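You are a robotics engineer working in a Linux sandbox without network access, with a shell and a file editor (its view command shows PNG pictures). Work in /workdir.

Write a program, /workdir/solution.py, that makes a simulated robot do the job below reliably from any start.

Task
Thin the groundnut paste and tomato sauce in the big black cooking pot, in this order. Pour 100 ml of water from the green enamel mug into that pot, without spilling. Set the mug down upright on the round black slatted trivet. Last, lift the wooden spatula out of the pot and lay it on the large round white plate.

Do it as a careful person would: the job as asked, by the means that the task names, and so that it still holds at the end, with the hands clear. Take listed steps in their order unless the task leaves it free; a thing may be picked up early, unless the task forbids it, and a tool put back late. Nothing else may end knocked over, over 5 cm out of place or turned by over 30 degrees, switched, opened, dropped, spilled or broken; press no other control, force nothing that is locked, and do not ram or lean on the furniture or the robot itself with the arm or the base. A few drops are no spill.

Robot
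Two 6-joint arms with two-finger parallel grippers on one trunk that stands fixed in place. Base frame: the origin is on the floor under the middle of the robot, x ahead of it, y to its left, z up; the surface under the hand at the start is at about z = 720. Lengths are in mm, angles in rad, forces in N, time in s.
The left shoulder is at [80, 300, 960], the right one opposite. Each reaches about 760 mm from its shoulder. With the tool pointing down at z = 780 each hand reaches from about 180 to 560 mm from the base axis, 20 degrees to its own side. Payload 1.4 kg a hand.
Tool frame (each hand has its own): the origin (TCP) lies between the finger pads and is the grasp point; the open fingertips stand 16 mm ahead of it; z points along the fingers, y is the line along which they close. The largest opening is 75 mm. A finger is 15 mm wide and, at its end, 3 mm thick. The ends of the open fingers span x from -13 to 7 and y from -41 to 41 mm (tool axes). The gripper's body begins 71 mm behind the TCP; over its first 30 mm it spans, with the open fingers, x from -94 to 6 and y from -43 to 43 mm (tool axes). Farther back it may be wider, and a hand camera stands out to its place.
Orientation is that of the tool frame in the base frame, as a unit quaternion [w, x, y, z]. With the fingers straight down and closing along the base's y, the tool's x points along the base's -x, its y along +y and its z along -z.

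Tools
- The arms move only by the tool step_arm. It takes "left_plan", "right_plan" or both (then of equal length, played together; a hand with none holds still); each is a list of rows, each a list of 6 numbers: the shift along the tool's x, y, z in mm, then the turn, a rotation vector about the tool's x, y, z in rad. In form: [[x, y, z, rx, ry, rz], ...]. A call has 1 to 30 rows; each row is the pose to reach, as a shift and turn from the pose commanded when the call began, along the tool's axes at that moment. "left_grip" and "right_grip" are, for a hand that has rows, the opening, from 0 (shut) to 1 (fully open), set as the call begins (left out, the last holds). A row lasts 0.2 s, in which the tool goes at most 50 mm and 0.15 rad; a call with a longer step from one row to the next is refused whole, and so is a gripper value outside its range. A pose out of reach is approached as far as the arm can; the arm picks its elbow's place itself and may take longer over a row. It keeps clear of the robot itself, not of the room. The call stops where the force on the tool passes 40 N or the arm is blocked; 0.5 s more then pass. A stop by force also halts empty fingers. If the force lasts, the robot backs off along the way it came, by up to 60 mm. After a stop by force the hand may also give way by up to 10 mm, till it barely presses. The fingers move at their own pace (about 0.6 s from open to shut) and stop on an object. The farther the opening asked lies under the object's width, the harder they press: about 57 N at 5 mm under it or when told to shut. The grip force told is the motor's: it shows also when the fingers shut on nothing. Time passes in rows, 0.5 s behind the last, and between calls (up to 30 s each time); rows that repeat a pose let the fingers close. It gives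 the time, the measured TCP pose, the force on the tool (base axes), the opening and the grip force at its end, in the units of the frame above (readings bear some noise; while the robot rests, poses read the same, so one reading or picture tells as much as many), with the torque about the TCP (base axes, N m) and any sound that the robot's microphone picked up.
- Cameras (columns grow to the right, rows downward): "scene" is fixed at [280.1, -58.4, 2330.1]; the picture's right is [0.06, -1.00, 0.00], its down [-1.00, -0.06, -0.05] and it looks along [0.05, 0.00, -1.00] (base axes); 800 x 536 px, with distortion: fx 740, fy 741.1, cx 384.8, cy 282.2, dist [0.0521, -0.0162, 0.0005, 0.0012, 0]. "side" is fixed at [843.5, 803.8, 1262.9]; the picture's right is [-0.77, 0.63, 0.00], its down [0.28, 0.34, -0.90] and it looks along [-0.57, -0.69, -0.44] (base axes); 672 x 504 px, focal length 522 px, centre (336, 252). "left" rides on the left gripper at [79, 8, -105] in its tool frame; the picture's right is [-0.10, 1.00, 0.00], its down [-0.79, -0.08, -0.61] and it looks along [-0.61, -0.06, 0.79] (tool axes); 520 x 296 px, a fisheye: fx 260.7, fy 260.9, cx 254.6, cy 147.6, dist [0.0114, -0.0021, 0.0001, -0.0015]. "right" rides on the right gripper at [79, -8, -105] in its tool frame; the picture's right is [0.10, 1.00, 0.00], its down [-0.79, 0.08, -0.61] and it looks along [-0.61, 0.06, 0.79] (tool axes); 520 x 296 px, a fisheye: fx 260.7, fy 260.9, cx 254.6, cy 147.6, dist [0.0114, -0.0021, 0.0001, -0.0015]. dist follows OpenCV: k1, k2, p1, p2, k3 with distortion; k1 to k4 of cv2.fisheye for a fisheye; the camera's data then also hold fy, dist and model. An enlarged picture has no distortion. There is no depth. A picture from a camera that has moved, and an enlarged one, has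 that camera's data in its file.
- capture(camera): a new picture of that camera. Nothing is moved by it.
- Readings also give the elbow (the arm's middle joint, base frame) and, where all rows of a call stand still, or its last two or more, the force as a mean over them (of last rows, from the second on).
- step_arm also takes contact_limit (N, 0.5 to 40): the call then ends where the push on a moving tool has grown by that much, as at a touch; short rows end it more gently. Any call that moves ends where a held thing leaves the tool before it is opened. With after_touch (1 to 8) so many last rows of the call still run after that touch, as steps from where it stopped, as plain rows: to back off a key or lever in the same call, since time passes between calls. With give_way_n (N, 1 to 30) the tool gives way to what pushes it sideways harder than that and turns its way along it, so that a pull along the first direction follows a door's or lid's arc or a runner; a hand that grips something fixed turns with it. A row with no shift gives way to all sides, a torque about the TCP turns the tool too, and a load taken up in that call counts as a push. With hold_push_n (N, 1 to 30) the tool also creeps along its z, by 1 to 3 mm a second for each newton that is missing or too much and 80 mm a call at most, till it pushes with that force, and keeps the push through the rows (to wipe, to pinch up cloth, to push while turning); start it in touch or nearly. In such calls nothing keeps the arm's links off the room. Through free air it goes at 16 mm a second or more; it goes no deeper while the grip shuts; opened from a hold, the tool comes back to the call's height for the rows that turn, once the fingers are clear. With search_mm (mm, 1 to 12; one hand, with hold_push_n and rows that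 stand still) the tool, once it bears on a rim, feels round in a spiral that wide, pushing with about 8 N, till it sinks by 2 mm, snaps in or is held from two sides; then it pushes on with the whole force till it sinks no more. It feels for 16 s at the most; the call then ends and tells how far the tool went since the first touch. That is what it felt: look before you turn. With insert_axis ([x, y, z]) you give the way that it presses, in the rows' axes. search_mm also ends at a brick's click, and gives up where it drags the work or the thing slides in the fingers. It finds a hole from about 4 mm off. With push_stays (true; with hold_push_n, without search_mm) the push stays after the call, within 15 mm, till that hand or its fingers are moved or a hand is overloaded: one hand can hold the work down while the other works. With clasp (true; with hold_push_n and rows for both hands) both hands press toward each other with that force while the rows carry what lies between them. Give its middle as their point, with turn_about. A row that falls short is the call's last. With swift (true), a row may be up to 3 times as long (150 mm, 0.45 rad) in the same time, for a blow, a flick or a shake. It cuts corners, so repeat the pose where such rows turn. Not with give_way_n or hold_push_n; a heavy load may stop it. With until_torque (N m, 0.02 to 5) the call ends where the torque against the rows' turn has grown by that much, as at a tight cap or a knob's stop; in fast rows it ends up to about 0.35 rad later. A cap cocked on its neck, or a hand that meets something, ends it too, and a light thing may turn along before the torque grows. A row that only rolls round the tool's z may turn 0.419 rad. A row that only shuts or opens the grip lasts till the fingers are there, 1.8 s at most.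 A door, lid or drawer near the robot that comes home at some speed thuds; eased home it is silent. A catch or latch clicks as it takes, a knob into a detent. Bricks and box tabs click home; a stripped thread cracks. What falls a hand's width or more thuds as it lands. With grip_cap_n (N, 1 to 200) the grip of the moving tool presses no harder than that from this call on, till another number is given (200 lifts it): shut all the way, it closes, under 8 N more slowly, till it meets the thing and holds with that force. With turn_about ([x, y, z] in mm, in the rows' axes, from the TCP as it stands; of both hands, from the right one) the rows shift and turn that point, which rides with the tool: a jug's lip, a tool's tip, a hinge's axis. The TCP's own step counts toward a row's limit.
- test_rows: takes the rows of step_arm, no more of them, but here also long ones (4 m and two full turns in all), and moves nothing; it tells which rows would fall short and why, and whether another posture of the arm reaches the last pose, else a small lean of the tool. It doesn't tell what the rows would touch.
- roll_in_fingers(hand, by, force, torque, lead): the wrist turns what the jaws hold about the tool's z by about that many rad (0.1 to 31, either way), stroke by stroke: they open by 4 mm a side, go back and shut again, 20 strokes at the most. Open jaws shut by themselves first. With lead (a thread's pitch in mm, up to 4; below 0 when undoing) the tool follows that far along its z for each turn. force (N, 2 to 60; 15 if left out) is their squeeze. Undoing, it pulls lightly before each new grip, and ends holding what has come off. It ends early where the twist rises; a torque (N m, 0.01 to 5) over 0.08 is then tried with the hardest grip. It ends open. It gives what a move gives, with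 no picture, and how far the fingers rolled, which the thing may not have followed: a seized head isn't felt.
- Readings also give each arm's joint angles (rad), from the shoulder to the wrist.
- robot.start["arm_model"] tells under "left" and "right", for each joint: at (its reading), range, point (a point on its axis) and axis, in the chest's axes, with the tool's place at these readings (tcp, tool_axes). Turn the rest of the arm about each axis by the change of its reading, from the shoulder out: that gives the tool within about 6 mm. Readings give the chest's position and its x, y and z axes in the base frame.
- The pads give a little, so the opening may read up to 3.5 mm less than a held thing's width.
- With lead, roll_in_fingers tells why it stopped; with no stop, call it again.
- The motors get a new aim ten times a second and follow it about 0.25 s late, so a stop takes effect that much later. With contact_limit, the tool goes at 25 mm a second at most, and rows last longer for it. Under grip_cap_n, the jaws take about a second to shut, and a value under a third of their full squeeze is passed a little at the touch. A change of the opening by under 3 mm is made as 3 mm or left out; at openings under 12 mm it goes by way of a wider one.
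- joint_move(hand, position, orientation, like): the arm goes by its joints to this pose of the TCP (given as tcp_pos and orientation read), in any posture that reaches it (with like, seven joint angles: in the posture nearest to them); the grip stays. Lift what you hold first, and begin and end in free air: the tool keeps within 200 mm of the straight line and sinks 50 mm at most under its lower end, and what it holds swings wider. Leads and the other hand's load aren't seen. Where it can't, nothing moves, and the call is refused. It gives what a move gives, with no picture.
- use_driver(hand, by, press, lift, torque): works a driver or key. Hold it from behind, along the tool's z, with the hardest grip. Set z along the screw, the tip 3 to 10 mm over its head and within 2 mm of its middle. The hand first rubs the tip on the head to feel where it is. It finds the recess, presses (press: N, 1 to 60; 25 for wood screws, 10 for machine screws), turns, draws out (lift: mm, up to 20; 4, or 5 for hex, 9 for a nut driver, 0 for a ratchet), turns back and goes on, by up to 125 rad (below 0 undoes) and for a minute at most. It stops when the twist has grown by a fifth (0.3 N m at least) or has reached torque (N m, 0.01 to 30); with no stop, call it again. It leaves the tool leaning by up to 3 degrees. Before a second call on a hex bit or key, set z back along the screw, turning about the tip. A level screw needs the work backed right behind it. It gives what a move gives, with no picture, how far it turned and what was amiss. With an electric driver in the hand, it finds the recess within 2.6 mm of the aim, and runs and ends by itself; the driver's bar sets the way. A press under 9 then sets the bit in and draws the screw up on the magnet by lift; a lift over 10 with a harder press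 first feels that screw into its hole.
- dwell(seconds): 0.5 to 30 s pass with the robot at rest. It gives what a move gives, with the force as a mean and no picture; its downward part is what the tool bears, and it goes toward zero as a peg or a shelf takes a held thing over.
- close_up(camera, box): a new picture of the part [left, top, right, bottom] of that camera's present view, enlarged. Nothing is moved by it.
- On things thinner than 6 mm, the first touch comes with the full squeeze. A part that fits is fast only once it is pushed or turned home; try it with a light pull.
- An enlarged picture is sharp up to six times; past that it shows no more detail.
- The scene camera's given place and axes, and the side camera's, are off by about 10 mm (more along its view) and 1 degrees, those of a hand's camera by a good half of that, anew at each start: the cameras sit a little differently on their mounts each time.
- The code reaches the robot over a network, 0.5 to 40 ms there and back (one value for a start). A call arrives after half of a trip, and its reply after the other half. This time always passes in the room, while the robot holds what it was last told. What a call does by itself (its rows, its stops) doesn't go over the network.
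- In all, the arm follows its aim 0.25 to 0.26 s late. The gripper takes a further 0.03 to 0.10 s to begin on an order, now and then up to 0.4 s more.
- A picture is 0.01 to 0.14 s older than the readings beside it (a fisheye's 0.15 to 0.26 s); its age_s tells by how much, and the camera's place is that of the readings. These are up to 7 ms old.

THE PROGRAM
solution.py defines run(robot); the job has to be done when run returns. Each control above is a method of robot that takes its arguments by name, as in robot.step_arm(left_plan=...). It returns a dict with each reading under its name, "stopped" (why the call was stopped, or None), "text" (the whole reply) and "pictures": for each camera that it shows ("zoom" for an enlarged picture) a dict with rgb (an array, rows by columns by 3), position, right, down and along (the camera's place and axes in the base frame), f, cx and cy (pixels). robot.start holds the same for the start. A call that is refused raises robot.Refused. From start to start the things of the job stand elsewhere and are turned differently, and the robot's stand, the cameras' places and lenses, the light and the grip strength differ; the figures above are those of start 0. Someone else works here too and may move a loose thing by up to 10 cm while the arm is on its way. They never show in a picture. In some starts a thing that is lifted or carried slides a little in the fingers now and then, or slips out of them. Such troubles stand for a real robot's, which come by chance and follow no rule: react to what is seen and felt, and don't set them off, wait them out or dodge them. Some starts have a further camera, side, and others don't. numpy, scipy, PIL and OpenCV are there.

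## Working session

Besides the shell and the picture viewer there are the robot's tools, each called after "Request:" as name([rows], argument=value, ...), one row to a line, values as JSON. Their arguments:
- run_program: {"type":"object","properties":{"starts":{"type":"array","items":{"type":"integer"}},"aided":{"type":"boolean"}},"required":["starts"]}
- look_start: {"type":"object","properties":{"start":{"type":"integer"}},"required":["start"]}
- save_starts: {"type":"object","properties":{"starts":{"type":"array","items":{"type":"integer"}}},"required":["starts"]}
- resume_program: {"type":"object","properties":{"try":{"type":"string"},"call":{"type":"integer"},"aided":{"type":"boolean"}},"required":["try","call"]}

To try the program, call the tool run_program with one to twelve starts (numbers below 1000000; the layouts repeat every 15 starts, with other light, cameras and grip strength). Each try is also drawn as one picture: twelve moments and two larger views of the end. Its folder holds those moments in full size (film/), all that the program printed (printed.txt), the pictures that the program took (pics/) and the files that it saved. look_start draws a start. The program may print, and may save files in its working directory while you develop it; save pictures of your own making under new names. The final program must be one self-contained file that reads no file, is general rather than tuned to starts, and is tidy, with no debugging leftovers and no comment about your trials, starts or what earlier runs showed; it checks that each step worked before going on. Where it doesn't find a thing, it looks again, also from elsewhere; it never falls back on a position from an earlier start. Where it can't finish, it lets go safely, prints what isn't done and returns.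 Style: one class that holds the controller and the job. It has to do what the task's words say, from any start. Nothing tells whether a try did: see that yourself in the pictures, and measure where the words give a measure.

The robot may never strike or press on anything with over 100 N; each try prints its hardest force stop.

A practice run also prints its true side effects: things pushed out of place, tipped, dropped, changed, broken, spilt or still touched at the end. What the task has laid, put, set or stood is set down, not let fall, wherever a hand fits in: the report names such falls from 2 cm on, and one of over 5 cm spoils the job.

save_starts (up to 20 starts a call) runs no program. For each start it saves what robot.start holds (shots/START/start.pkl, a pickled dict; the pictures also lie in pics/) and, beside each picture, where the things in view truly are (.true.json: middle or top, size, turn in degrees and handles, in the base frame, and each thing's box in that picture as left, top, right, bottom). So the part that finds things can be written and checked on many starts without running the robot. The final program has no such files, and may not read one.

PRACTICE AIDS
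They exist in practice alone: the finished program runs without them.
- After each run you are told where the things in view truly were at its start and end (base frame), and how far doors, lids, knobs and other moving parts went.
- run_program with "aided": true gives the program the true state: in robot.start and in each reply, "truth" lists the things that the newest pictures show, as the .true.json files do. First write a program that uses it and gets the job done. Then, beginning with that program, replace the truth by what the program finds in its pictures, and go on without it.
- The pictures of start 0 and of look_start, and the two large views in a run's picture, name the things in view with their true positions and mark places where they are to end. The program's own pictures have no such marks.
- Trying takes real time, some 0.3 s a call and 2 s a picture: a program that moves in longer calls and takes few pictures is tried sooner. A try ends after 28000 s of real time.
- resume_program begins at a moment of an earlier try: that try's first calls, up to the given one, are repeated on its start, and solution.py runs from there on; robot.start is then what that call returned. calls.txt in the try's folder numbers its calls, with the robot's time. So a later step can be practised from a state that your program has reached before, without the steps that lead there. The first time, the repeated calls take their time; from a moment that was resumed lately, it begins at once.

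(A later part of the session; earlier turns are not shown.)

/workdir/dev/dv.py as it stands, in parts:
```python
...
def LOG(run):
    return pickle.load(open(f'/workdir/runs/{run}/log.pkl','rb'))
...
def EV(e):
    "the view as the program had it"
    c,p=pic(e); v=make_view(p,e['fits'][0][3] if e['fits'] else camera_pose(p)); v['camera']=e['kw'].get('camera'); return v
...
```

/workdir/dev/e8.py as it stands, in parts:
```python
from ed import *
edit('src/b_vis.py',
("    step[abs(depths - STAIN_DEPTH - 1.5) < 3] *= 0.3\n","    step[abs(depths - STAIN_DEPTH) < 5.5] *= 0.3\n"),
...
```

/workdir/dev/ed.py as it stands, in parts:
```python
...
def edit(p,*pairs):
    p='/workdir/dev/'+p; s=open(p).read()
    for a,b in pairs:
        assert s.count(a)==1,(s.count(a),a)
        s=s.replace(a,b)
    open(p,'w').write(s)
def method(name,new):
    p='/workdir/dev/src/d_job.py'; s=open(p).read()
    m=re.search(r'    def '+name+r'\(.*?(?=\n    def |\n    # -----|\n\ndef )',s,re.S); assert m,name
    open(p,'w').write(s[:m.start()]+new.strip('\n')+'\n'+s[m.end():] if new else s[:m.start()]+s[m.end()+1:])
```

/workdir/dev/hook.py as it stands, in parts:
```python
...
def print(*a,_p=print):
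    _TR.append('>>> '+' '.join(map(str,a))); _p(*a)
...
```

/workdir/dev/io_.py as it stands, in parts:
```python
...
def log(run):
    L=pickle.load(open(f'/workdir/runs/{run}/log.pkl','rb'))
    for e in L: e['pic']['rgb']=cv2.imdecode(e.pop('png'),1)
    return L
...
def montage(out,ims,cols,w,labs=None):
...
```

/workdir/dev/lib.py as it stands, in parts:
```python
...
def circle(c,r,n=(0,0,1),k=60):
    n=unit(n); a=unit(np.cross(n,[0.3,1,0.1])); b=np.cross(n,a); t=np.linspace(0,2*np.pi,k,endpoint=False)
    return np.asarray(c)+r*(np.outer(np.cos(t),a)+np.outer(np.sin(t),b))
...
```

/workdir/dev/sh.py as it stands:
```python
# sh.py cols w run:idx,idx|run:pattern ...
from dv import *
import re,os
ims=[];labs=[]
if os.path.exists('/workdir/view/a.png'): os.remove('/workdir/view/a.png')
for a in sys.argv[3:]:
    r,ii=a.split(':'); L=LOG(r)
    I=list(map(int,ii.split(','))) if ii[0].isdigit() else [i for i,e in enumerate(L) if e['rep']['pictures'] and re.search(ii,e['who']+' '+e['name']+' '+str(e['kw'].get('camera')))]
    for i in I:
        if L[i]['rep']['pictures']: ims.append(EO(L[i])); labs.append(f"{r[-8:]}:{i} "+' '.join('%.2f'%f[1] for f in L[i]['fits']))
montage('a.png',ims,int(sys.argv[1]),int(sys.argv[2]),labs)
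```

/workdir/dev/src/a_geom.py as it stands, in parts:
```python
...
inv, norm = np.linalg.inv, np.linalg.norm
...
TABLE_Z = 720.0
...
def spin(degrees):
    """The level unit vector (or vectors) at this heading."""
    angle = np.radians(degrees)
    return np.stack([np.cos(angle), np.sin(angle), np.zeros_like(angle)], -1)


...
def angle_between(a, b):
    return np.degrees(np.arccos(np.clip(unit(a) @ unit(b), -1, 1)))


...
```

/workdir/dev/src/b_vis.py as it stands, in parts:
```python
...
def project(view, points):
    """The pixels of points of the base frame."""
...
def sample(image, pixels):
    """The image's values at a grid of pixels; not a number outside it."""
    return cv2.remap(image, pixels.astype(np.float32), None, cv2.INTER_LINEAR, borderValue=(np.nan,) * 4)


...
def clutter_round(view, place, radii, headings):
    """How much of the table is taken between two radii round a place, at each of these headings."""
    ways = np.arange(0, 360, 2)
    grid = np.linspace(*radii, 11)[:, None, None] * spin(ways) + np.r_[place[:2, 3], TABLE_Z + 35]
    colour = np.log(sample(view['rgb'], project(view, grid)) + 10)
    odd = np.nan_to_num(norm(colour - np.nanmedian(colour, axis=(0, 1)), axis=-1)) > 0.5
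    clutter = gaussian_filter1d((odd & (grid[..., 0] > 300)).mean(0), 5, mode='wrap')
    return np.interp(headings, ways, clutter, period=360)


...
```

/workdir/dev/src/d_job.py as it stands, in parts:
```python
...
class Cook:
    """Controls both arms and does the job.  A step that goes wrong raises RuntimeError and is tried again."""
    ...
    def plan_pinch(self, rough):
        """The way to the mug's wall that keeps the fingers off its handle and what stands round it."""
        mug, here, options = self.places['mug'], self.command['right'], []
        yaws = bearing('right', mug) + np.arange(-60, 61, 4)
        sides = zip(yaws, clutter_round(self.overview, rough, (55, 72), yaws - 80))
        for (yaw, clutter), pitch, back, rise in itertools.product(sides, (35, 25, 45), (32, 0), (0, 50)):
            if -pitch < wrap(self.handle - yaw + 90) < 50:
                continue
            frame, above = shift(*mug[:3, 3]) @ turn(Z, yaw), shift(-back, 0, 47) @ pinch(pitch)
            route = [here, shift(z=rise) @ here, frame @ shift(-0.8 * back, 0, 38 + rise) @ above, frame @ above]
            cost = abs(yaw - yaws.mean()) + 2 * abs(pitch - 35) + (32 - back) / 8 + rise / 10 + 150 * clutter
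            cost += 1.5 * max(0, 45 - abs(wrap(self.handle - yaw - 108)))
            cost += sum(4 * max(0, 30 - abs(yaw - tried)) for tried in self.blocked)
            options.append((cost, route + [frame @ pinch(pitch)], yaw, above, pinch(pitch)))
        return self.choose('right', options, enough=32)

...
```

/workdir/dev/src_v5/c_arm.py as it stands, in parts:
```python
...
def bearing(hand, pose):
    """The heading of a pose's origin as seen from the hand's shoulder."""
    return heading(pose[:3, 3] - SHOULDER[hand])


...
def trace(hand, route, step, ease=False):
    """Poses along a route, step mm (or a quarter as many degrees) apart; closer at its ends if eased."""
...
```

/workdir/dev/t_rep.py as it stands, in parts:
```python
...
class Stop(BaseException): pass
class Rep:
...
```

Request:
run_program(starts=[5,11,6,10,7], aided=true)

```text
start 5: the program ran to its end; ended at 204 s after 135 calls; force stops 0; side effects: none; picture: runs/022_start5/film.png
truly, at the start (base frame, mm): enamel mug middle [344.0, -189.0, 760.0], turned 56.0 degrees; black cooking pot middle [430.0, 136.0, 780.0], turned 180.0 degrees; trivet top [462.0, -429.0, 738.0], turned -52.0 degrees; wooden spatula middle [370.0, 63.0, 816.0], turned 64.0 degrees; dinner plate middle [360.0, 436.0, 732.0], turned 180.0 degrees; back left ring knob middle [567.0, -315.0, 767.0], turned to 0.0 degrees (shut 0.0, open 160.0); milk jug middle [565.0, 261.0, 770.0], turned -80.0 degrees; trivet middle [462.0, -429.0, 729.0], turned -52.0 degrees; front left ring knob middle [567.0, -205.0, 767.0], turned to 0.0 degrees (shut 0.0, open 160.0); plastic jug middle [620.0, -373.0, 937.0], turned -4.0 degrees; back right ring knob middle [567.0, -450.0, 767.0],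 turned to 0.0 degrees (shut 0.0, open 160.0); groundnut bowl middle [575.0, 426.0, 754.0], turned 180.0 degrees; groundnut paste middle [483.0, 96.0, 743.0]; large burner cap middle [708.0, -249.0, 830.0], turned -180.0 degrees; salt dish middle [685.0, 256.0, 743.0], turned 180.0 degrees; front right ring knob middle [567.0, -560.0, 767.0], turned to 0.0 degrees (shut 0.0, open 160.0)
truly, at the end (base frame, mm): enamel mug middle [482.0, -425.0, 778.0], turned 13.0 degrees; black cooking pot middle [430.0, 136.0, 780.0], turned 180.0 degrees; trivet top [462.0, -429.0, 738.0], turned -52.0 degrees; wooden spatula middle [358.0, 440.0, 748.0], turned 56.0 degrees; dinner plate middle [360.0, 436.0, 732.0], turned 180.0 degrees; trivet middle [462.0, -429.0, 729.0], turned -52.0 degrees; front right ring knob middle [567.0, -560.0, 767.0], turned to 0.0 degrees (shut 0.0, open 160.0); kitchen scale tare button middle [539.0, 566.0, 739.0], slid to -0.0 (shut 0.0, open 2.0); back right ring knob middle [567.0, -450.0, 767.0], turned to 0.0 degrees (shut 0.0, open 160.0)
truly, parts that move: back left ring knob turns from 0 (shut) to 160 (open) degrees: 0 at the start, 0 to 0 on the way, 0 at the end; front left ring knob turns from 0 (shut) to 160 (open) degrees: 0 at the start, 0 to 0 on the way, 0 at the end; back right ring knob turns from 0 (shut) to 160 (open) degrees: 0 at the start, 0 to 0 on the way, 0 at the end; front right ring knob turns from 0 (shut) to 160 (open) degrees: 0 at the start, 0 to 0 on the way, 0 at the end; kitchen scale tare button slides from 0 (shut) to 2 (open) mm: -0 at the start, -0 to -0 on the way, -0 at the end; left table drawer slides from 0 (shut) to 320 (open) mm: 0 at the start, 0 to 0 on the way, 0 at the end
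Trouble: the mug is not in the fingers.
The mug slipped out of the fingers on the way.
About 101 ml of water went into the pot.
The job is done.

start 11: the program ran to its end; ended at 206 s after 132 calls; force stops 0; side effects: none; picture: runs/022_start11/film.png
truly, at the start (base frame, mm): enamel mug middle [472.0, -85.0, 760.0], turned 168.0 degrees; black cooking pot middle [480.0, 204.0, 780.0], turned 180.0 degrees; trivet top [409.0, -335.0, 738.0], turned -30.0 degrees; wooden spatula middle [420.0, 131.0, 816.0], turned 64.0 degrees; dinner plate middle [410.0, 504.0, 732.0], turned 180.0 degrees; trivet middle [409.0, -335.0, 729.0], turned -30.0 degrees; groundnut paste middle [533.0, 164.0, 743.0]; milk jug middle [615.0, 329.0, 770.0], turned -80.0 degrees; back left ring knob middle [617.0, -265.0, 767.0], turned to 0.0 degrees (shut 0.0, open 160.0); back right ring knob middle [617.0, -400.0, 767.0], turned to 0.0 degrees (shut 0.0, open 160.0); plastic jug middle [670.0, -323.0, 937.0], turned -4.0 degrees; front left ring knob middle [617.0, -155.0, 767.0], turned to 0.0 degrees (shut 0.0, open 160.0); front right ring knob middle [617.0, -510.0, 767.0], turned to 0.0 degrees (shut 0.0, open 160.0); groundnut bowl middle [625.0, 494.0, 754.0], turned 180.0 degrees; salt dish middle [735.0, 324.0, 743.0], turned 180.0 degrees; large burner cap middle [758.0, -199.0, 830.0], turned -180.0 degrees
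truly, at the end (base frame, mm): enamel mug middle [402.0, -323.0, 778.0], turned 137.0 degrees; black cooking pot middle [480.0, 204.0, 780.0], turned 180.0 degrees; trivet top [409.0, -335.0, 738.0], turned -30.0 degrees; wooden spatula middle [418.0, 507.0, 748.0], turned 44.0 degrees; dinner plate middle [410.0, 504.0, 732.0], turned 180.0 degrees; trivet middle [409.0, -335.0, 729.0], turned -30.0 degrees
truly, parts that move: back left ring knob turns from 0 (shut) to 160 (open) degrees: 0 at the start, 0 to 0 on the way, 0 at the end; back right ring knob turns from 0 (shut) to 160 (open) degrees: 0 at the start, 0 to 0 on the way, 0 at the end; front left ring knob turns from 0 (shut) to 160 (open) degrees: 0 at the start, 0 to 0 on the way, 0 at the end; front right ring knob turns from 0 (shut) to 160 (open) degrees: 0 at the start, 0 to 0 on the way, 0 at the end; kitchen scale tare button slides from 0 (shut) to 2 (open) mm: -0 at the start, -0 to -0 on the way, -0 at the end
Trouble: the mug is not in the fingers.
The mug slipped out of the fingers on the way.
About 97 ml of water went into the pot.
The job is done.

start 6: the program ran to its end; ended at 223 s after 149 calls; force stops 0; side effects: none; picture: runs/022_start6/film.png
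truly, at the start (base frame, mm): enamel mug middle [545.0, -276.0, 760.0], turned 157.0 degrees; black cooking pot middle [530.0, 18.0, 780.0], turned 180.0 degrees; trivet top [439.0, -518.0, 738.0], turned -45.0 degrees; wooden spatula middle [470.0, -55.0, 816.0], turned 64.0 degrees; dinner plate middle [415.0, 375.0, 732.0], turned 5.0 degrees; trivet middle [439.0, -518.0, 729.0], turned -45.0 degrees; front left ring knob middle [667.0, -255.0, 767.0], turned to 0.0 degrees (shut 0.0, open 160.0); back left ring knob middle [667.0, -365.0, 767.0], turned to 0.0 degrees (shut 0.0, open 160.0); groundnut bowl middle [675.0, 308.0, 754.0], turned 180.0 degrees; kitchen scale tare button middle [639.0, 448.0, 739.0], slid to -0.0 (shut 0.0, open 2.0); milk jug middle [665.0, 143.0, 770.0], turned -80.0 degrees; plastic jug middle [720.0, -423.0, 937.0], turned -4.0 degrees; back right ring knob middle [667.0, -500.0, 767.0], turned to 0.0 degrees (shut 0.0, open 160.0); groundnut paste middle [583.0, -22.0, 743.0]; large burner cap middle [808.0, -299.0, 830.0], turned -180.0 degrees; kitchen scale middle [725.0, 503.0, 729.0], turned -90.0 degrees
truly, at the end (base frame, mm): enamel mug middle [452.0, -501.0, 778.0], turned 114.0 degrees; black cooking pot middle [530.0, 18.0, 780.0], turned 180.0 degrees; trivet top [439.0, -518.0, 738.0], turned -45.0 degrees; wooden spatula middle [411.0, 379.0, 748.0], turned 34.0 degrees; dinner plate middle [415.0, 375.0, 732.0], turned 5.0 degrees; trivet middle [439.0, -518.0, 729.0], turned -45.0 degrees
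truly, parts that move: front left ring knob turns from 0 (shut) to 160 (open) degrees: 0 at the start, 0 to 0 on the way, 0 at the end; back left ring knob turns from 0 (shut) to 160 (open) degrees: 0 at the start, 0 to 0 on the way, 0 at the end; kitchen scale tare button slides from 0 (shut) to 2 (open) mm: -0 at the start, -0 to -0 on the way, -0 at the end; back right ring knob turns from 0 (shut) to 160 (open) degrees: 0 at the start, 0 to 0 on the way, 0 at the end; front right ring knob turns from 0 (shut) to 160 (open) degrees: 0 at the start, 0 to 0 on the way, 0 at the end
Trouble: the mug is not in the fingers.
The mug slipped out of the fingers on the way.
About 98 ml of water went into the pot.
The job is done.

start 10: the program ran to its end; ended at 214 s after 137 calls; force stops 0; side effects: none; picture: runs/022_start10/film.png
truly, at the start (base frame, mm): enamel mug middle [357.0, -239.0, 760.0], turned 114.0 degrees; black cooking pot middle [480.0, 114.0, 780.0], turned 180.0 degrees; trivet top [395.0, -436.0, 738.0], turned 77.0 degrees; wooden spatula middle [420.0, 41.0, 816.0], turned 64.0 degrees; dinner plate middle [378.0, 451.0, 732.0], turned 95.0 degrees; trivet middle [395.0, -436.0, 729.0], turned 77.0 degrees; milk jug middle [615.0, 239.0, 770.0], turned -80.0 degrees; front left ring knob middle [617.0, -255.0, 767.0], turned to 0.0 degrees (shut 0.0, open 160.0); back left ring knob middle [617.0, -365.0, 767.0], turned to 0.0 degrees (shut 0.0, open 160.0); groundnut bowl middle [625.0, 404.0, 754.0], turned 180.0 degrees; groundnut paste middle [533.0, 74.0, 743.0]; plastic jug middle [670.0, -423.0, 937.0], turned -4.0 degrees; back right ring knob middle [617.0, -500.0, 767.0], turned to 0.0 degrees (shut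 0.0, open 160.0); kitchen scale tare button middle [589.0, 544.0, 739.0], slid to -0.0 (shut 0.0, open 2.0); large burner cap middle [758.0, -299.0, 830.0], turned -180.0 degrees; salt dish middle [735.0, 234.0, 743.0], turned 180.0 degrees
truly, at the end (base frame, mm): enamel mug middle [409.0, -430.0, 778.0], turned 30.0 degrees; black cooking pot middle [480.0, 114.0, 780.0], turned 180.0 degrees; trivet top [395.0, -436.0, 738.0], turned 77.0 degrees; wooden spatula middle [381.0, 449.0, 748.0], turned 62.0 degrees; dinner plate middle [378.0, 451.0, 732.0], turned 95.0 degrees; trivet middle [395.0, -436.0, 729.0], turned 77.0 degrees
truly, parts that move: front left ring knob turns from 0 (shut) to 160 (open) degrees: 0 at the start, 0 to 0 on the way, 0 at the end; back left ring knob turns from 0 (shut) to 160 (open) degrees: 0 at the start, 0 to 0 on the way, 0 at the end; back right ring knob turns from 0 (shut) to 160 (open) degrees: 0 at the start, 0 to 0 on the way, 0 at the end; kitchen scale tare button slides from 0 (shut) to 2 (open) mm: -0 at the start, -0 to -0 on the way, -0 at the end; front right ring knob turns from 0 (shut) to 160 (open) degrees: 0 at the start, 0 to 0 on the way, 0 at the end
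Trouble: the mug is not in the fingers.
The mug slipped out of the fingers on the way.
About 100 ml of water went into the pot.
The job is done.

start 7: the program ran to its end; ended at 247 s after 158 calls; force stops 0; side effects: none; picture: runs/022_start7/film.png
truly, at the start (base frame, mm): enamel mug middle [623.0, -237.0, 760.0], turned -88.0 degrees; black cooking pot middle [530.0, 38.0, 780.0], turned 180.0 degrees; trivet top [512.0, -491.0, 738.0], turned 99.0 degrees; wooden spatula middle [470.0, -35.0, 816.0], turned 64.0 degrees; dinner plate middle [434.0, 353.0, 732.0], turned 173.0 degrees; trivet middle [512.0, -491.0, 729.0], turned 99.0 degrees; front left ring knob middle [667.0, -255.0, 767.0], turned to 0.0 degrees (shut 0.0, open 160.0); back left ring knob middle [667.0, -365.0, 767.0], turned to 0.0 degrees (shut 0.0, open 160.0); groundnut bowl middle [675.0, 328.0, 754.0], turned 180.0 degrees; milk jug middle [665.0, 163.0, 770.0], turned -80.0 degrees; kitchen scale tare button middle [639.0, 468.0, 739.0], slid to -0.0 (shut 0.0, open 2.0); plastic jug middle [720.0, -423.0, 937.0], turned -4.0 degrees; back right ring knob middle [667.0, -500.0, 767.0], turned to 0.0 degrees (shut 0.0, open 160.0); groundnut paste middle [583.0, -2.0, 743.0]; large burner cap middle [808.0, -299.0, 830.0], turned -180.0 degrees; kitchen scale middle [725.0, 523.0, 729.0], turned -90.0 degrees
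truly, at the end (base frame, mm): enamel mug middle [508.0, -512.0, 778.0], turned -68.0 degrees; black cooking pot middle [530.0, 38.0, 780.0], turned 180.0 degrees; trivet top [512.0, -491.0, 738.0], turned 99.0 degrees; wooden spatula middle [440.0, 357.0, 748.0], turned 73.0 degrees; dinner plate middle [434.0, 353.0, 732.0], turned 173.0 degrees; trivet middle [512.0, -491.0, 729.0], turned 99.0 degrees
truly, parts that move: front left ring knob turns from 0 (shut) to 160 (open) degrees: 0 at the start, 0 to 0.1 on the way, 0 at the end; back left ring knob turns from 0 (shut) to 160 (open) degrees: 0 at the start, 0 to 0 on the way, 0 at the end; kitchen scale tare button slides from 0 (shut) to 2 (open) mm: -0 at the start, -0 to -0 on the way, -0 at the end; back right ring knob turns from 0 (shut) to 160 (open) degrees: 0 at the start, 0 to 0 on the way, 0 at the end; front right ring knob turns from 0 (shut) to 160 (open) degrees: 0 at the start, 0 to 0 on the way, 0 at the end
Trouble: the fingers do not get down to the wall of the mug.
Trouble: the mug is not in the fingers.
The mug slipped out of the fingers on the way.
About 100 ml of water went into the pot.
The job is done.
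```

```bash
cd /workdir; grep -A6 -B2 INJECT runs/022_start5/trace.txt | cut -c1-140; sed -n 12,62p runs/022_start7/trace.txt | cut -c1-160; grep -c "do not get down" runs/0[12]*_start{7,112,217}/trace.txt 2>/dev/null
```

```text
24 pour/watch_pot capture left mug[ 346 -191  763]y55t4 ula[370  63 816]y64t34
      fit pot 0.95 [426.1 129.8 834.6] tilt 1.5@-13 yaw -0 moved 3.1
INJECT mode 0
25 t34.6 pour/_lift/grip r n1 p[ 353.1 -236.5  791. ] F[-2.  -0.7  2. ] o16.0 g0.0  
26 t36.4 pour/_lift/steer r n6 p[ 349.7 -237.1  806.2] F[-0.2  0.3 -3.3] o15.8 g0.1  
>>> Trouble: the mug is not in the fingers.
27 t37.5 back_off/wait l n3 p[ 415.9  414.9 1003.6] F[-0.5 -2.  -0.1] o0.0 g44.8  
28 t38.6 back_off/wait r n3 p[ 349.9 -237.1  806.3] F[ 1.1  0.6 -3.7] o15.8 g0.1  
29 t39.5 back_off/release/grip r n1 p[ 350.3 -236.8  806.9] F[ 0.6 -1.1 -2.7] o37.8 g0.1  
      fit spatula 0.99 [470.  -15.7 821.8] tilt 33.1@63 yaw 63 moved 8.0
      fit trivet 0.92 [ 505.4 -474.6  737.4] tilt 0.6@-4 yaw 11 moved 257.3
8 spot/spot_mug/enlarge close_up scene mug[ 623 -237  760]y-88t0 ula[470 -35 816]y64t34
      fit mug 0.98 [ 619.8 -205.6  801.5] tilt 0.4@-60 yaw -6 moved 3.1
      handle 0.99 -89
9 t15.1 inspect_mug/travel/carry r n21 p[ 543.2 -210.   912.9] F[-8.2 -1.5 -1.5] o75.0 g0.0  
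10 take_mug/inspect_mug capture right mug[ 623 -237  760]y-88t0 ula[470 -35 816]y64t34
      fit mug 0.94 [ 623.9 -223.3  798.6] tilt 2.7@106 yaw 0 moved 18.5
11 take_mug/inspect_mug/enlarge close_up right mug[ 623 -237  760]y-88t0 ula[470 -35 816]y64t34
      fit mug 0.84 [ 624.9 -222.6  798.2] tilt 2.3@112 yaw 0 moved 1.3
      water 0.111 39.6
12 t17.0 take_mug/grip r n1 p[ 543.9 -209.7  912.5] F[-5.8 -2.2 -1.6] o42.0 g0.1  
13 t20.5 take_mug r n15 p[ 631.7 -273.7  837.9] F[-0.7  0.3  0. ] o42.0 g0.1  
14 take_mug/see_mug_near capture right mug[ 623 -237  760]y-88t0 ula[470 -35 816]y64t34
      fit mug 0.85 [ 622.9 -217.4  792.8] tilt 1.1@80 yaw 48 moved 7.8
15 t22.7 take_mug/steer r n5 p[ 636.2 -269.1  832.7] F[-0.2 -0.7  2.4] o42.0 g0.0  
16 take_mug/see_mug_near capture right mug[ 623 -237  760]y-88t0 ula[470 -35 816]y64t34
      fit mug 0.82 [ 622.3 -217.4  793.4] tilt 1.2@80 yaw 48 moved 0.8
17 t26.0 take_mug/steer r n11 p[ 646.5 -251.6  789.3] F[-12.1  -1.3   5.9] o41.8 g0.1  
18 t27.6 take_mug/steer r n5 p[ 646.8 -251.1  788.7] F[-14.9  -3.9   8.9] o41.4 g0.1  
>>> Trouble: the fingers do not get down to the wall of the mug.
19 t28.7 back_off/wait l n3 p[180.4 557.7 984.3] F[ 0.4 -0.4 -0.8] o75.0 g0.0  
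20 t29.8 back_off/wait r n3 p[ 646.8 -251.1  788.7] F[-14.3  -3.2   9.4] o41.4 g0.1  
21 t33.3 back_off/release r n15 p[ 634.1 -271.1  907.4] F[-5.5  1.3 -0.2] o42.0 g0.1  
22 t38.4 park/travel/carry r n23 p[ 182.  -556.3  985.3] F[-0.2  2.1 -1. ] o42.0 g0.1  
23 take_mug/survey capture scene mug[ 622 -238  760]y-89t0 ula[470 -35 816]y64t34
      fit pot 0.98 [528.9  56.3 837.9] tilt 0.3@-45 yaw 2 moved 159.2
      fit spatula 0.99 [470.1 -15.7 822.1] tilt 33.2@63 yaw 63 moved 8.2
      fit trivet 0.92 [ 505.4 -474.8  737.3] tilt 0.9@-11 yaw 12 moved 257.4
24 spot/spot_mug/enlarge close_up scene mug[ 622 -238  760]y-89t0 ula[470 -35 816]y64t34
      fit mug 0.98 [ 619.5 -206.3  801.9] tilt 0.5@-70 yaw -7 moved 3.4
      handle 0.98 -90
25 t43.8 inspect_mug/travel/carry r n21 p[ 543.  -208.8  909.9] F[-7.7 -1.9 -1.8] o42.0 g0.1  
26 take_mug/inspect_mug capture right mug[ 622 -238  760]y-89t0 ula[470 -35 816]y64t34
      fit mug 0.93 [ 623.6 -223.6  798.3] tilt 2.8@106 yaw 0 moved 18.2
27 take_mug/inspect_mug/enlarge close_up right mug[ 622 -238  760]y-89t0 ula[470 -35 816]y64t34
      fit mug 0.81 [ 624.7 -222.9  797.9] tilt 2.4@113 yaw 0 moved 1.3
      water 0.116 39.6
28 t45.0 take_mug/grip r n1 p[ 543.  -208.7  909.9] F[-7.3 -2.4 -1.6] o42.0 g0.1  
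29 t49.1 take_mug r n18 p[ 593.1 -244.7  840.8] F[-0.7 -0.5  1.8] o42.0 g0.0  
30 take_mug/see_mug_near capture right mug[ 622 -238  760]y-89t0 ula[470 -35 816]y64t34
      fit mug 0.89 [ 624.3 -225.8  797.3] tilt 3.2@108 yaw -52 moved 3.0
31 t51.5 take_mug/steer r n5 p[ 593.1 -252.6  828.7] F[ 1.3 -1.1  1.8] o42.0 g0.1  
32 take_mug/see_mug_near capture right mug[ 622 -238  760]y-89t0 ula[470 -35 816]y64t34
      fit mug 0.87 [ 624.  -222.   797.8] tilt 3.3@111 yaw -52 moved 3.9
33 t53.8 take_mug/steer r n5 p[ 590.1 -245.1  827.1] F[-4.1 -2.  -0.1] o42.0 g0.0  
34 take_mug/see_mug_near capture right mug[ 622 -238  760]y-89t0 ula[470 -35 816]y64t34
      fit mug 0.70 [ 624.5 -221.8  800. ] tilt 5.3@143 yaw -52 moved 2.3
35 t56.8 take_mug/steer r n9 p[ 594.7 -246.3  793. ] F[-0.3  0.4  2. ] o42.0 g0.1  
36 t58.1 take_mug/steer r n4 p[ 593.7 -246.7  785.6] F[0.5 0.2 2.7] o42.0 g0.0  
37 t59.1 take_mug/grip r n1 p[ 593.7 -247.1  784.5] F[0.6 0.8 0.6] o18.0 g0.2  
runs/012_start7/trace.txt:0
runs/015_start7/trace.txt:0
runs/022_start7/trace.txt:1
runs/013_start112/trace.txt:0
```

```bash
cd /workdir/dev; cat t_dry.py | head -60; cat t_clut.py | head -30; ls ../shots | tr '\n' ' '; python sh.py 2 640 022_start7:8,10,16,34
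```

```text
# dry run of the planners with true places (no pictures); layouts >= 15 are random
from dv import *
import dv,traceback,io,contextlib,os
class R:
    Refused=ZeroDivisionError
    def __init__(s,n): s.start=start(n%15); s.P={h:tcp(s.start,h) for h in SHOULDER}; s.o={h:75 for h in SHOULDER}; s.t=0
    def step_arm(s,**k):
        for h in SHOULDER:
            if h+'_plan' in k:
                Q=[s.P[h]@twist(np.array(r)) for r in k[h+'_plan']]
                for a,b in zip([s.P[h]]+Q,Q):
                    d=untwist(inv(a)@b); assert norm(d[:3])<50 and norm(d[3:])<.15,(d,)
                m=reach_margin(h,np.array(Q)).min(); s.P[h]=Q[-1]; s.t+=.2*len(Q)+.5
                if m<0: print('   LOW',h,round(m),[f.name for f in traceback.extract_stack()[-7:-3]])
            if h+'_grip' in k: s.o[h]=max(k[h+'_grip']*75,6 if h=='right' else 24)
        r=dict(stopped=None,text='')
        for h in SHOULDER: r[h+'_tcp_pos']=s.P[h][:3,3]; r[h+'_orientation']=np.roll(Rotation.from_matrix(s.P[h][:3,:3]).as_quat(),1); r[h+'_opening']=s.o[h]
        return r
class Dry(Cook):
    def tool(s,h):
        T=Cook.tool(s,h)
        return offset_by(T,-offset_between(T,laden(T))) if getattr(s,'holding',{}).get(h)=='mug' else T
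    def look(s,c): return dict(camera=c,pose=s.tool(c)@s.mount[c] if c in s.mount else np.eye(4))
    def calibrate(s,h): s.park(h); s.mount[h]=inv(tcp(s.robot.start,h))@camera_pose(s.robot.start['pictures'][h])
    def spot(s,v,t): s.places.setdefault(t,s.T[t]); return True
    def find(s,v,t,g,*a,**k): return g
    def enlarge(s,v,p): return v
    def see_tipped_mug(s,pot,g,r): return pot,g
    def feel_down(s,h,m=0): s.move(h,[shift(z=-30 if s.holding[h] else -15)@s.command[h]]); return True
    def move(s,h,route,step=32):
        nm=[f.name for f in traceback.extract_stack()[-4:-1]]
        if 'release' not in nm and 'feel_down' not in nm:
            P=trace(h,[s.command[h],*route],15)
            if s.holding[h]=='mug': P=np.array([offset_by(T,-offset_between(T,laden(T))) for T in P])
            rm=dv.reach_margin; dv.reach_margin=lambda h,p:np.array([99.]); room=s.room(h,P,'spatula' if 'take_spatula' in nm and 'travel' not in nm else None); dv.reach_margin=rm
            if room<10 and not (h=='left' and s.holding[h] and room>0): print('   TIGHT',h,round(room),nm)
        Cook.move(s,h,route,step)
    def choose(s,h,o,ignore=None,enough=28):
        t=time.time(); nm=sys._getframe(1).f_code.co_name
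        try: c=Cook.choose(s,h,o,ignore,enough)
        except RuntimeError:
            print('    FAIL',[f.name for f in traceback.extract_stack()[-4:-1]])
            for x in sorted(o,key=lambda x:x[0])[:1]: print('     ',[(p[:3,3].astype(int).tolist(),round(s.room(h,p[None],ignore)),round(float(reach_margin(h,p)))) for p in x[1]])
            raise SystemError
        r=c[0]; room=s.room(h,trace(h,r,30) if len(r)>1 else np.array(r),ignore); k=[x[0] for x in o if x[1] is r][0]
        if room<min(enough-8,15) or time.time()-t>3: print('   ',nm,'room',round(room),'cost',round(k),'%.1fs'%(time.time()-t))
        if nm=='plan_pinch': s.pin=(round(c[1]-bearing('right',s.places['mug'])),round(180-angle_between(c[3][:3,2],Z)),round(room))
        return c
    def plan_pour(s,*a):
        lip,sp=Cook.plan_pour(s,*a); s.info=((lip[:2,3]-s.places['pot'][:2,3]).round(),round(heading(lip[:,0])),sp); return lip,sp
FULL=float(os.environ.get('FULL',0))
dv.fit=lambda v,t,p,*a:(1,p); dv.clutter_round=lambda v,p,r,h:(np.maximum(0,1-abs(wrap(np.array(h)))/30)+np.maximum(0,1-abs(wrap(np.array(h)-110))/30))*(r[0]>100)
dv.water_depth=lambda v,m:(1,MUG_FLOOR-(c.water or full)/4.754)
def layout(n):
    if n<15:
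        th=truth(n); g=lambda k:np.array(th[k]['centre'][:2]); m=th['enamel mug']
        return g('black cooking pot'),g('enamel mug')-16*spin(m['yaw'])[:2],m['yaw'],g('trivet'),g('dinner plate'),170
    U=np.random.default_rng(n).uniform
    while 1:
        x=U(430,530); pot=np.array([x,U(10,210)])
from dv import *
ims=[];labs=[]
for r in ['012_start%d'%k for k in (6,7,8,10,12,13,14)]+['009_start%d'%k for k in (3,5,9,11)]+['008_start%d'%k for k in (0,1,2,4)]:
    L=LOG(r)
    i=[i for i,e in enumerate(L) if 'take_mug' in e['who'] and e['kw'].get('camera')=='scene' and e['name']=='capture'][0]
    v=EV(L[i]); m=[f[2] for e in L[i:i+4] for f in e['fits'] if f[0]=='mug' and f[1]>.45][0]
    W=np.arange(0,360,5); cl=clutter_round(v,m,(58,80),W)
    g=np.stack(np.meshgrid(np.arange(130,-130,-1.),np.arange(130,-130,-1.),indexing='ij'),-1); g=np.dstack([g+m[:2,3],np.full(g.shape[:2],755.)])
    im=np.ascontiguousarray(np.nan_to_num(sample(v['rgb'],project(v,g)))).astype(np.uint8)
    P=(130-(90+35*cl)[:,None]*spin(W)[:,:2])[:,::-1]
    cv2.polylines(im,[P.astype(np.int32)],True,(255,0,255)); cv2.circle(im,(130,130),58,(0,255,255)); cv2.circle(im,(130,130),80,(0,255,255))
    ims.append(im); labs.append(r[4:])
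montage('a.png',ims,5,260,labs)
0 1 10 11 12 13 14 15 16 17 18 19 2 3 4 5 6 7 8 9 
```

View /workdir/view/a.png

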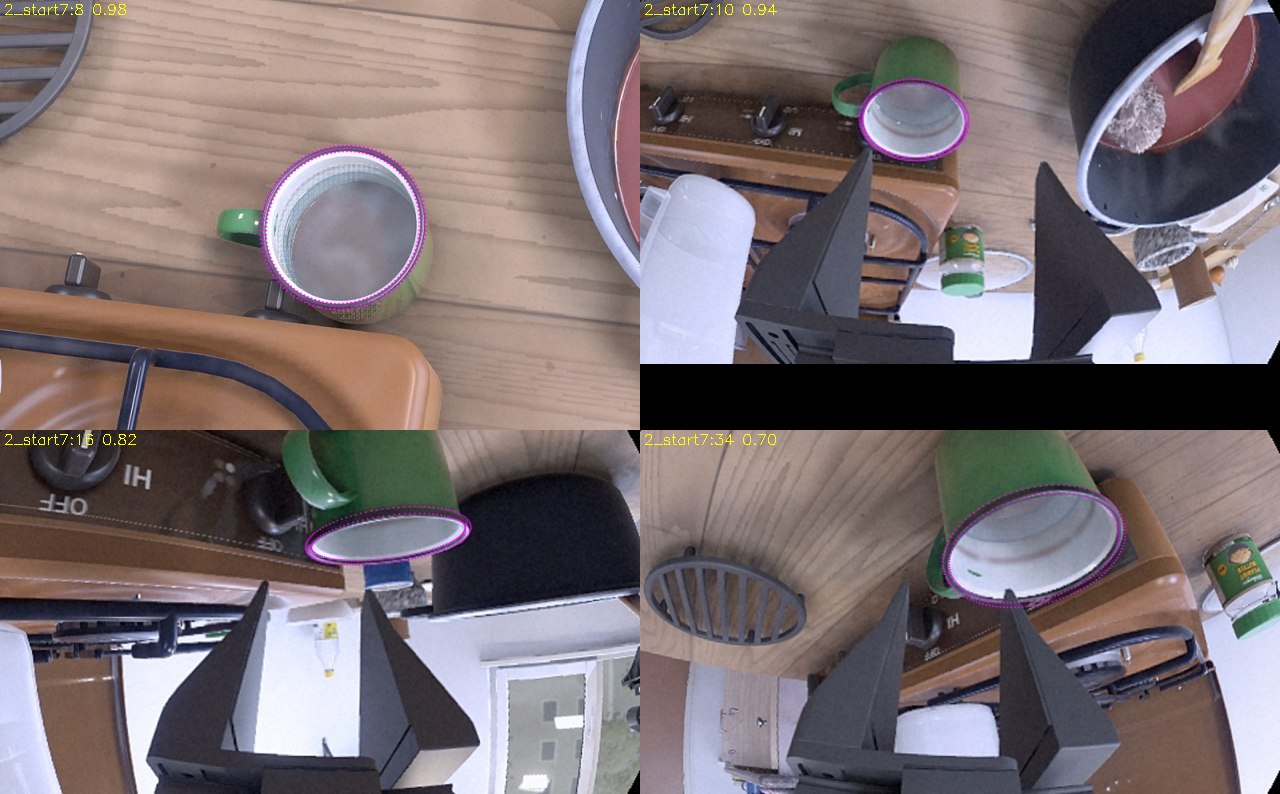

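```bash
cd /workdir/dev; cat > t_pin.py <<'E'
from t_rep import *
class C(Cook):
    def plan_pinch(s,rough):
        b=bearing('right',s.places['mug']); yaws=b+np.arange(-60,61,4)
        cl=clutter_round(s.overview,rough,(55,72),yaws-80)
        ch=s.choose; got=[]
        def choose(h,o,ignore=None,enough=28): got.append(o); return ch(h,o,ignore,enough)
        s.choose=choose
        r=Cook.plan_pinch(s,rough)
        msg='%s handle %d bearing %d chosen yaw %d (rel %d) pitch %d clutter %.2f'%(s.name,s.handle,b,r[1],r[1]-b,180-angle_between(r[3][:3,2],Z),np.interp(r[1],yaws,cl))
        print(msg)
        if VERB:
            best={}
            for o in got[0]:
                room=s.room('right',trace('right',o[1],30)); c=o[0]+3*max(0,32-room)
                if o[2] not in best or c<best[o[2]][0]: best[o[2]]=(c,room)
            print('   ',' '.join('%d:%.0f(r%.0f c%.2f)'%(y,c,r_,np.interp(y,yaws,cl)) for y,(c,r_) in sorted(best.items())))
        raise Stop()
VERB=sys.argv[1]=='v'
import io,contextlib
for run in sys.argv[2:]:
    C.name=run; r=Rep(run); c=C(r)
    try: c.run()
    except Stop as e:
        if e.args: print(run,'diverged',e)
E
python t_pin.py v 022_start7 013_start112; python t_pin.py n $(cd ../runs; ls -d 021_* 013_* 022_*)
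```

```text
022_start7 handle -89 bearing 7 chosen yaw 47 (rel 40) pitch 45 clutter 0.23
    -52:141(r18 c0.11) 27:336(r-26 c0.82) 31:364(r-39 c0.71) 35:390(r-53 c0.58) 39:189(r2 c0.45) 43:227(r-15 c0.33) 47:108(r27 c0.23) 51:168(r5 c0.16) 55:233(r-17 c0.12) 59:303(r-40 c0.09) 63:374(r-64 c0.07) 67:460(r-92 c0.06)
013_start112 handle -87 bearing 7 chosen yaw -48 (rel -56) pitch 26 clutter 0.06
    -52:130(r17 c0.03) -48:108(r26 c0.06) 31:402(r-39 c0.96) 35:441(r-53 c0.92) 39:251(r2 c0.86) 43:295(r-15 c0.78) 47:338(r-33 c0.69) 51:232(r5 c0.59) 55:289(r-17 c0.49) 59:349(r-40 c0.39) 63:411(r-64 c0.32) 67:490(r-92 c0.26)
013_start105 handle 17 bearing 3 chosen yaw 3 (rel 0) pitch 35 clutter 0.04
013_start106 handle 178 bearing 5 chosen yaw -50 (rel -56) pitch 35 clutter 0.04
013_start107 handle -170 bearing 26 chosen yaw 26 (rel 0) pitch 35 clutter 0.11
013_start108 handle 179 bearing 6 chosen yaw 10 (rel 3) pitch 35 clutter 0.06
013_start110 handle 55 bearing 21 chosen yaw 21 (rel 0) pitch 35 clutter 0.03
013_start112 handle -87 bearing 7 chosen yaw -48 (rel -56) pitch 26 clutter 0.06
021_start214 handle -170 bearing 23 chosen yaw 23 (rel 0) pitch 35 clutter 0.31
021_start216 handle 157 bearing 2 chosen yaw 2 (rel 0) pitch 35 clutter 0.03
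021_start218 handle 174 bearing 13 chosen yaw 13 (rel 0) pitch 35 clutter 0.01
021_start219 handle -175 bearing 20 chosen yaw 28 (rel 8) pitch 35 clutter 0.05
021_start220 handle 116 bearing 8 chosen yaw 56 (rel 48) pitch 35 clutter 0.05
021_start221 handle 167 bearing 27 chosen yaw 15 (rel -12) pitch 35 clutter 0.02
021_start222 handle -174 bearing 19 chosen yaw 31 (rel 12) pitch 35 clutter 0.14
021_start223 handle 9 bearing 5 chosen yaw 5 (rel 0) pitch 35 clutter 0.09
021_start224 handle -169 bearing 16 chosen yaw -31 (rel -48) pitch 35 clutter 0.04
021_start225 handle 12 bearing 3 chosen yaw 51 (rel 48) pitch 35 clutter 0.15
022_start10 handle 115 bearing 8 chosen yaw 56 (rel 48) pitch 35 clutter 0.05
022_start11 handle 168 bearing 27 chosen yaw 15 (rel -12) pitch 35 clutter 0.18
022_start5 handle 55 bearing 21 chosen yaw 21 (rel 0) pitch 35 clutter 0.03
022_start6 handle 156 bearing 2 chosen yaw 2 (rel 0) pitch 35 clutter 0.00
022_start7 handle -89 bearing 7 chosen yaw 47 (rel 40) pitch 45 clutter 0.23
```

```bash
cd /workdir/dev; cat > t_clut2.py <<'E'
from dv import *
ims=[];labs=[]
for r in ['022_start7','013_start112','012_start7','021_start214','022_start11','021_start222','021_start225','021_start224','013_start106','021_start220']:
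    L=LOG(r)
    i=[i for i,e in enumerate(L) if 'take_mug' in e['who'] and e['kw'].get('camera')=='scene' and e['name']=='capture'][0]
    v=EV(L[i]); m=[f[2] for e in L[i:i+4] for f in e['fits'] if f[0]=='mug' and f[1]>.45][0]
    g=np.stack(np.meshgrid(np.arange(130,-130,-2.),np.arange(130,-130,-2.),indexing='ij'),-1); rr=norm(g,axis=-1); g=np.dstack([g+m[:2,3],np.full(g.shape[:2],755.)])
    rgb=np.nan_to_num(sample(v['rgb'],project(v,g))); c=np.log(rgb+10); ring_=(rr>55)&(rr<90)
    d=c-np.median(c[ring_],0); mean=d.mean(-1,keepdims=True)
    old=norm(d,axis=-1)>.5
    new=norm(d-0.7*mean,axis=-1)>.17
    def show(mask):
        im=rgb.astype(np.uint8).copy(); im[mask]=(im[mask]*.4+np.array([150,0,150])).astype(np.uint8); im=cv2.resize(im,None,fx=2,fy=2)
        cv2.circle(im,(130,130),55,(0,255,255)); cv2.circle(im,(130,130),90,(0,255,255)); return im
    ims.append(np.vstack([show(old),show(new)])); labs.append(r[4:])
montage('a.png',ims,5,260,labs)
E
python t_clut2.py
```

```text
(no output)
```

View /workdir/view/a.png

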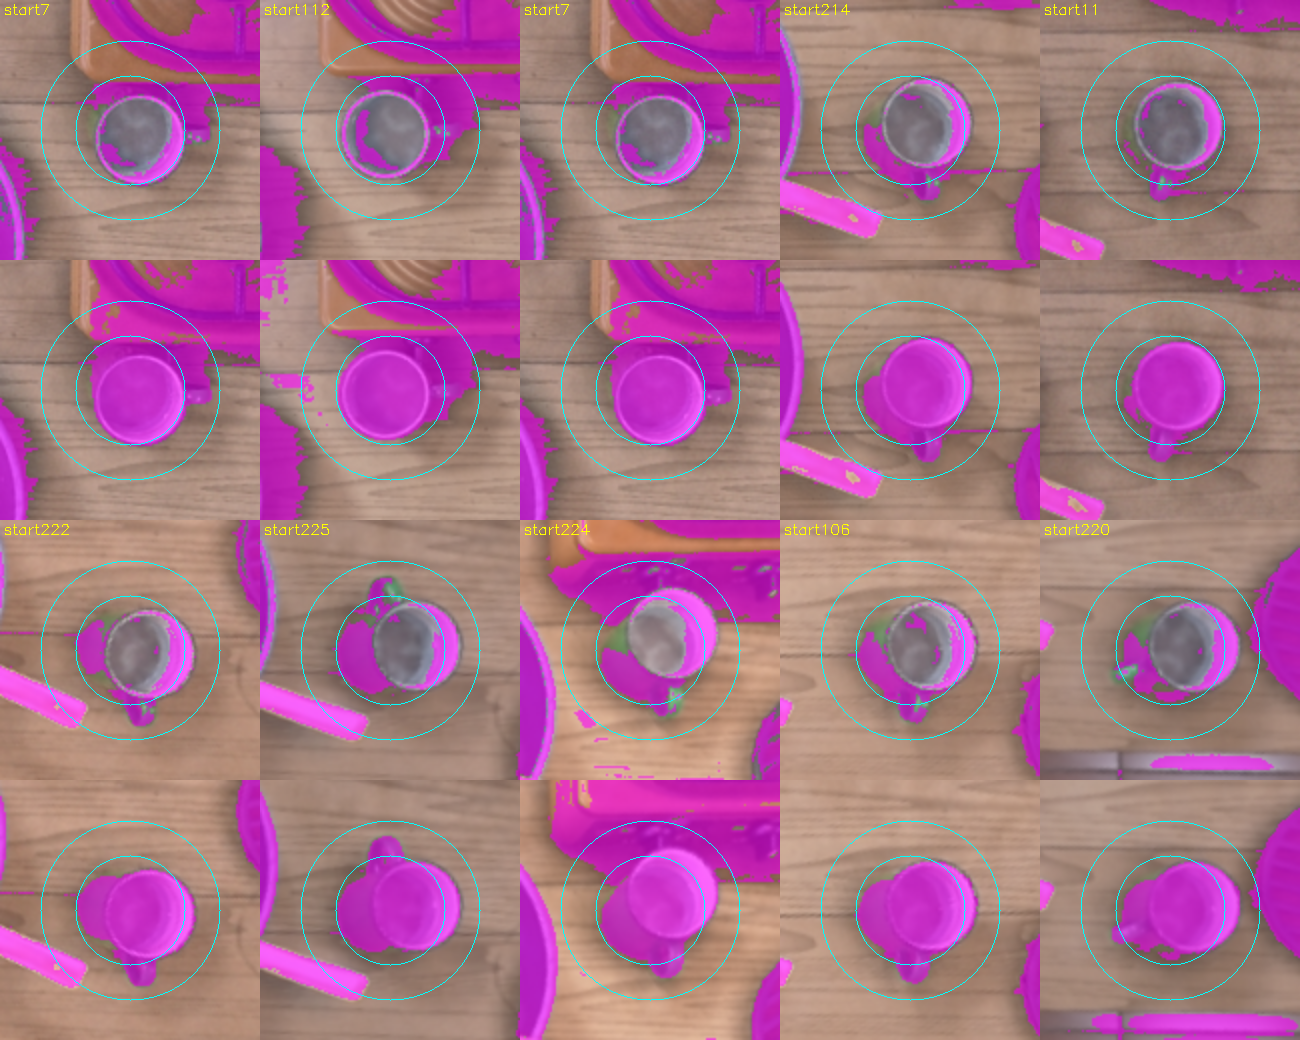

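```bash
cd /workdir/dev; python - <<'E'
from ed import *
edit('src/b_vis.py',
("""spin(ways) + np.r_[place[:2, 3], TABLE_Z + 35]
    colour = np.log(sample(view['rgb'], project(view, grid)) + 10)
    odd = np.nan_to_num(norm(colour - np.nanmedian(colour, axis=(0, 1)), axis=-1)) > 0.5
""","""spin(ways) + place[:3, 3]
    colour = np.log(sample(view['rgb'], project(view, grid)) + 10)
    colour -= 0.7 * colour.mean(-1, keepdims=True)  # a shadow is to count less than another hue
    odd = np.nan_to_num(norm(colour - np.nanmedian(colour, axis=(0, 1)), axis=-1)) > 0.17
"""))
edit('src/d_job.py',("(55, 72), yaws - 80","(55, 80), yaws - 80"))
E
sed -i 's/(55,72)/(55,80)/' t_pin.py
python t_pin.py v 022_start7 013_start112; python t_pin.py n $(cd ../runs; ls -d 021_* 013_* 022_*)
cat > t_clut3.py <<'E'
from dv import *
ims=[];labs=[]
for r in ['021_start%d'%k for k in (214,216,218,219,220,221,222,223,224,225)]:
    L=LOG(r)
    i=[i for i,e in enumerate(L) if 'lay_spatula/survey' in e['who'] and e['kw'].get('camera')=='scene' and e['name']=='capture'][0]
    v=EV(L[i]); m=[f[2] for f in L[i]['fits'] if f[0]=='plate'][0]
    W=np.arange(0,360,5); cl=clutter_round(v,m,(148,188),W)
    g=np.stack(np.meshgrid(np.arange(260,-260,-2.),np.arange(260,-260,-2.),indexing='ij'),-1); g=np.dstack([g+m[:2,3],np.full(g.shape[:2],745.)])
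    im=np.ascontiguousarray(np.nan_to_num(sample(v['rgb'],project(v,g)))).astype(np.uint8)
    P=(130-(30+35*cl)[:,None]*spin(W)[:,:2])[:,::-1]
    cv2.polylines(im,[P.astype(np.int32)],True,(255,0,255)); cv2.circle(im,(130,130),74,(0,255,255)); cv2.circle(im,(130,130),94,(0,255,255))
    ims.append(im); labs.append(r[4:])
montage('a.png',ims,5,260,labs)
E
python t_clut3.py
```

```text
022_start7 handle -89 bearing 7 chosen yaw -52 (rel -60) pitch 26 clutter 0.00
    -52:125(r18 c0.00) 27:349(r-26 c0.90) 31:399(r-39 c0.94) 35:447(r-53 c0.97) 39:267(r2 c0.97) 43:323(r-15 c0.97) 47:219(r27 c0.97) 51:288(r5 c0.96) 55:359(r-17 c0.96) 59:432(r-40 c0.96) 63:507(r-64 c0.96) 67:596(r-92 c0.96)
013_start112 handle -87 bearing 7 chosen yaw -48 (rel -56) pitch 26 clutter 0.04
    -52:128(r17 c0.02) -48:104(r26 c0.04) 31:408(r-39 c1.00) 35:453(r-53 c1.00) 39:272(r2 c1.00) 43:328(r-15 c1.00) 47:384(r-33 c0.99) 51:293(r5 c0.99) 55:364(r-17 c0.99) 59:437(r-40 c0.98) 63:510(r-64 c0.97) 67:596(r-92 c0.96)
013_start105 handle 17 bearing 3 chosen yaw 3 (rel 0) pitch 35 clutter 0.00
013_start106 handle 178 bearing 5 chosen yaw 5 (rel 0) pitch 35 clutter 0.00
013_start107 handle -170 bearing 26 chosen yaw 26 (rel 0) pitch 35 clutter 0.00
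013_start108 handle 179 bearing 6 chosen yaw 6 (rel 0) pitch 35 clutter 0.00
013_start110 handle 55 bearing 21 chosen yaw 21 (rel 0) pitch 35 clutter 0.01
013_start112 handle -87 bearing 7 chosen yaw -48 (rel -56) pitch 26 clutter 0.04
021_start214 handle -170 bearing 23 chosen yaw 23 (rel 0) pitch 35 clutter 0.00
021_start216 handle 157 bearing 2 chosen yaw 2 (rel 0) pitch 35 clutter 0.00
021_start218 handle 174 bearing 13 chosen yaw 13 (rel 0) pitch 35 clutter 0.02
021_start219 handle -175 bearing 20 chosen yaw 20 (rel 0) pitch 35 clutter 0.04
021_start220 handle 116 bearing 8 chosen yaw 52 (rel 44) pitch 35 clutter 0.00
021_start221 handle 167 bearing 27 chosen yaw 15 (rel -12) pitch 35 clutter 0.00
021_start222 handle -174 bearing 19 chosen yaw 19 (rel 0) pitch 35 clutter 0.00
021_start223 handle 9 bearing 5 chosen yaw 5 (rel 0) pitch 35 clutter 0.00
021_start224 handle -169 bearing 16 chosen yaw 12 (rel -4) pitch 35 clutter 0.23
021_start225 handle 12 bearing 3 chosen yaw 3 (rel 0) pitch 35 clutter 0.00
022_start10 handle 115 bearing 8 chosen yaw 52 (rel 44) pitch 35 clutter 0.02
022_start11 handle 168 bearing 27 chosen yaw 15 (rel -12) pitch 35 clutter 0.00
022_start5 handle 55 bearing 21 chosen yaw 21 (rel 0) pitch 35 clutter 0.09
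022_start6 handle 156 bearing 2 chosen yaw 2 (rel 0) pitch 35 clutter 0.00
022_start7 handle -89 bearing 7 chosen yaw -52 (rel -60) pitch 26 clutter 0.00
```

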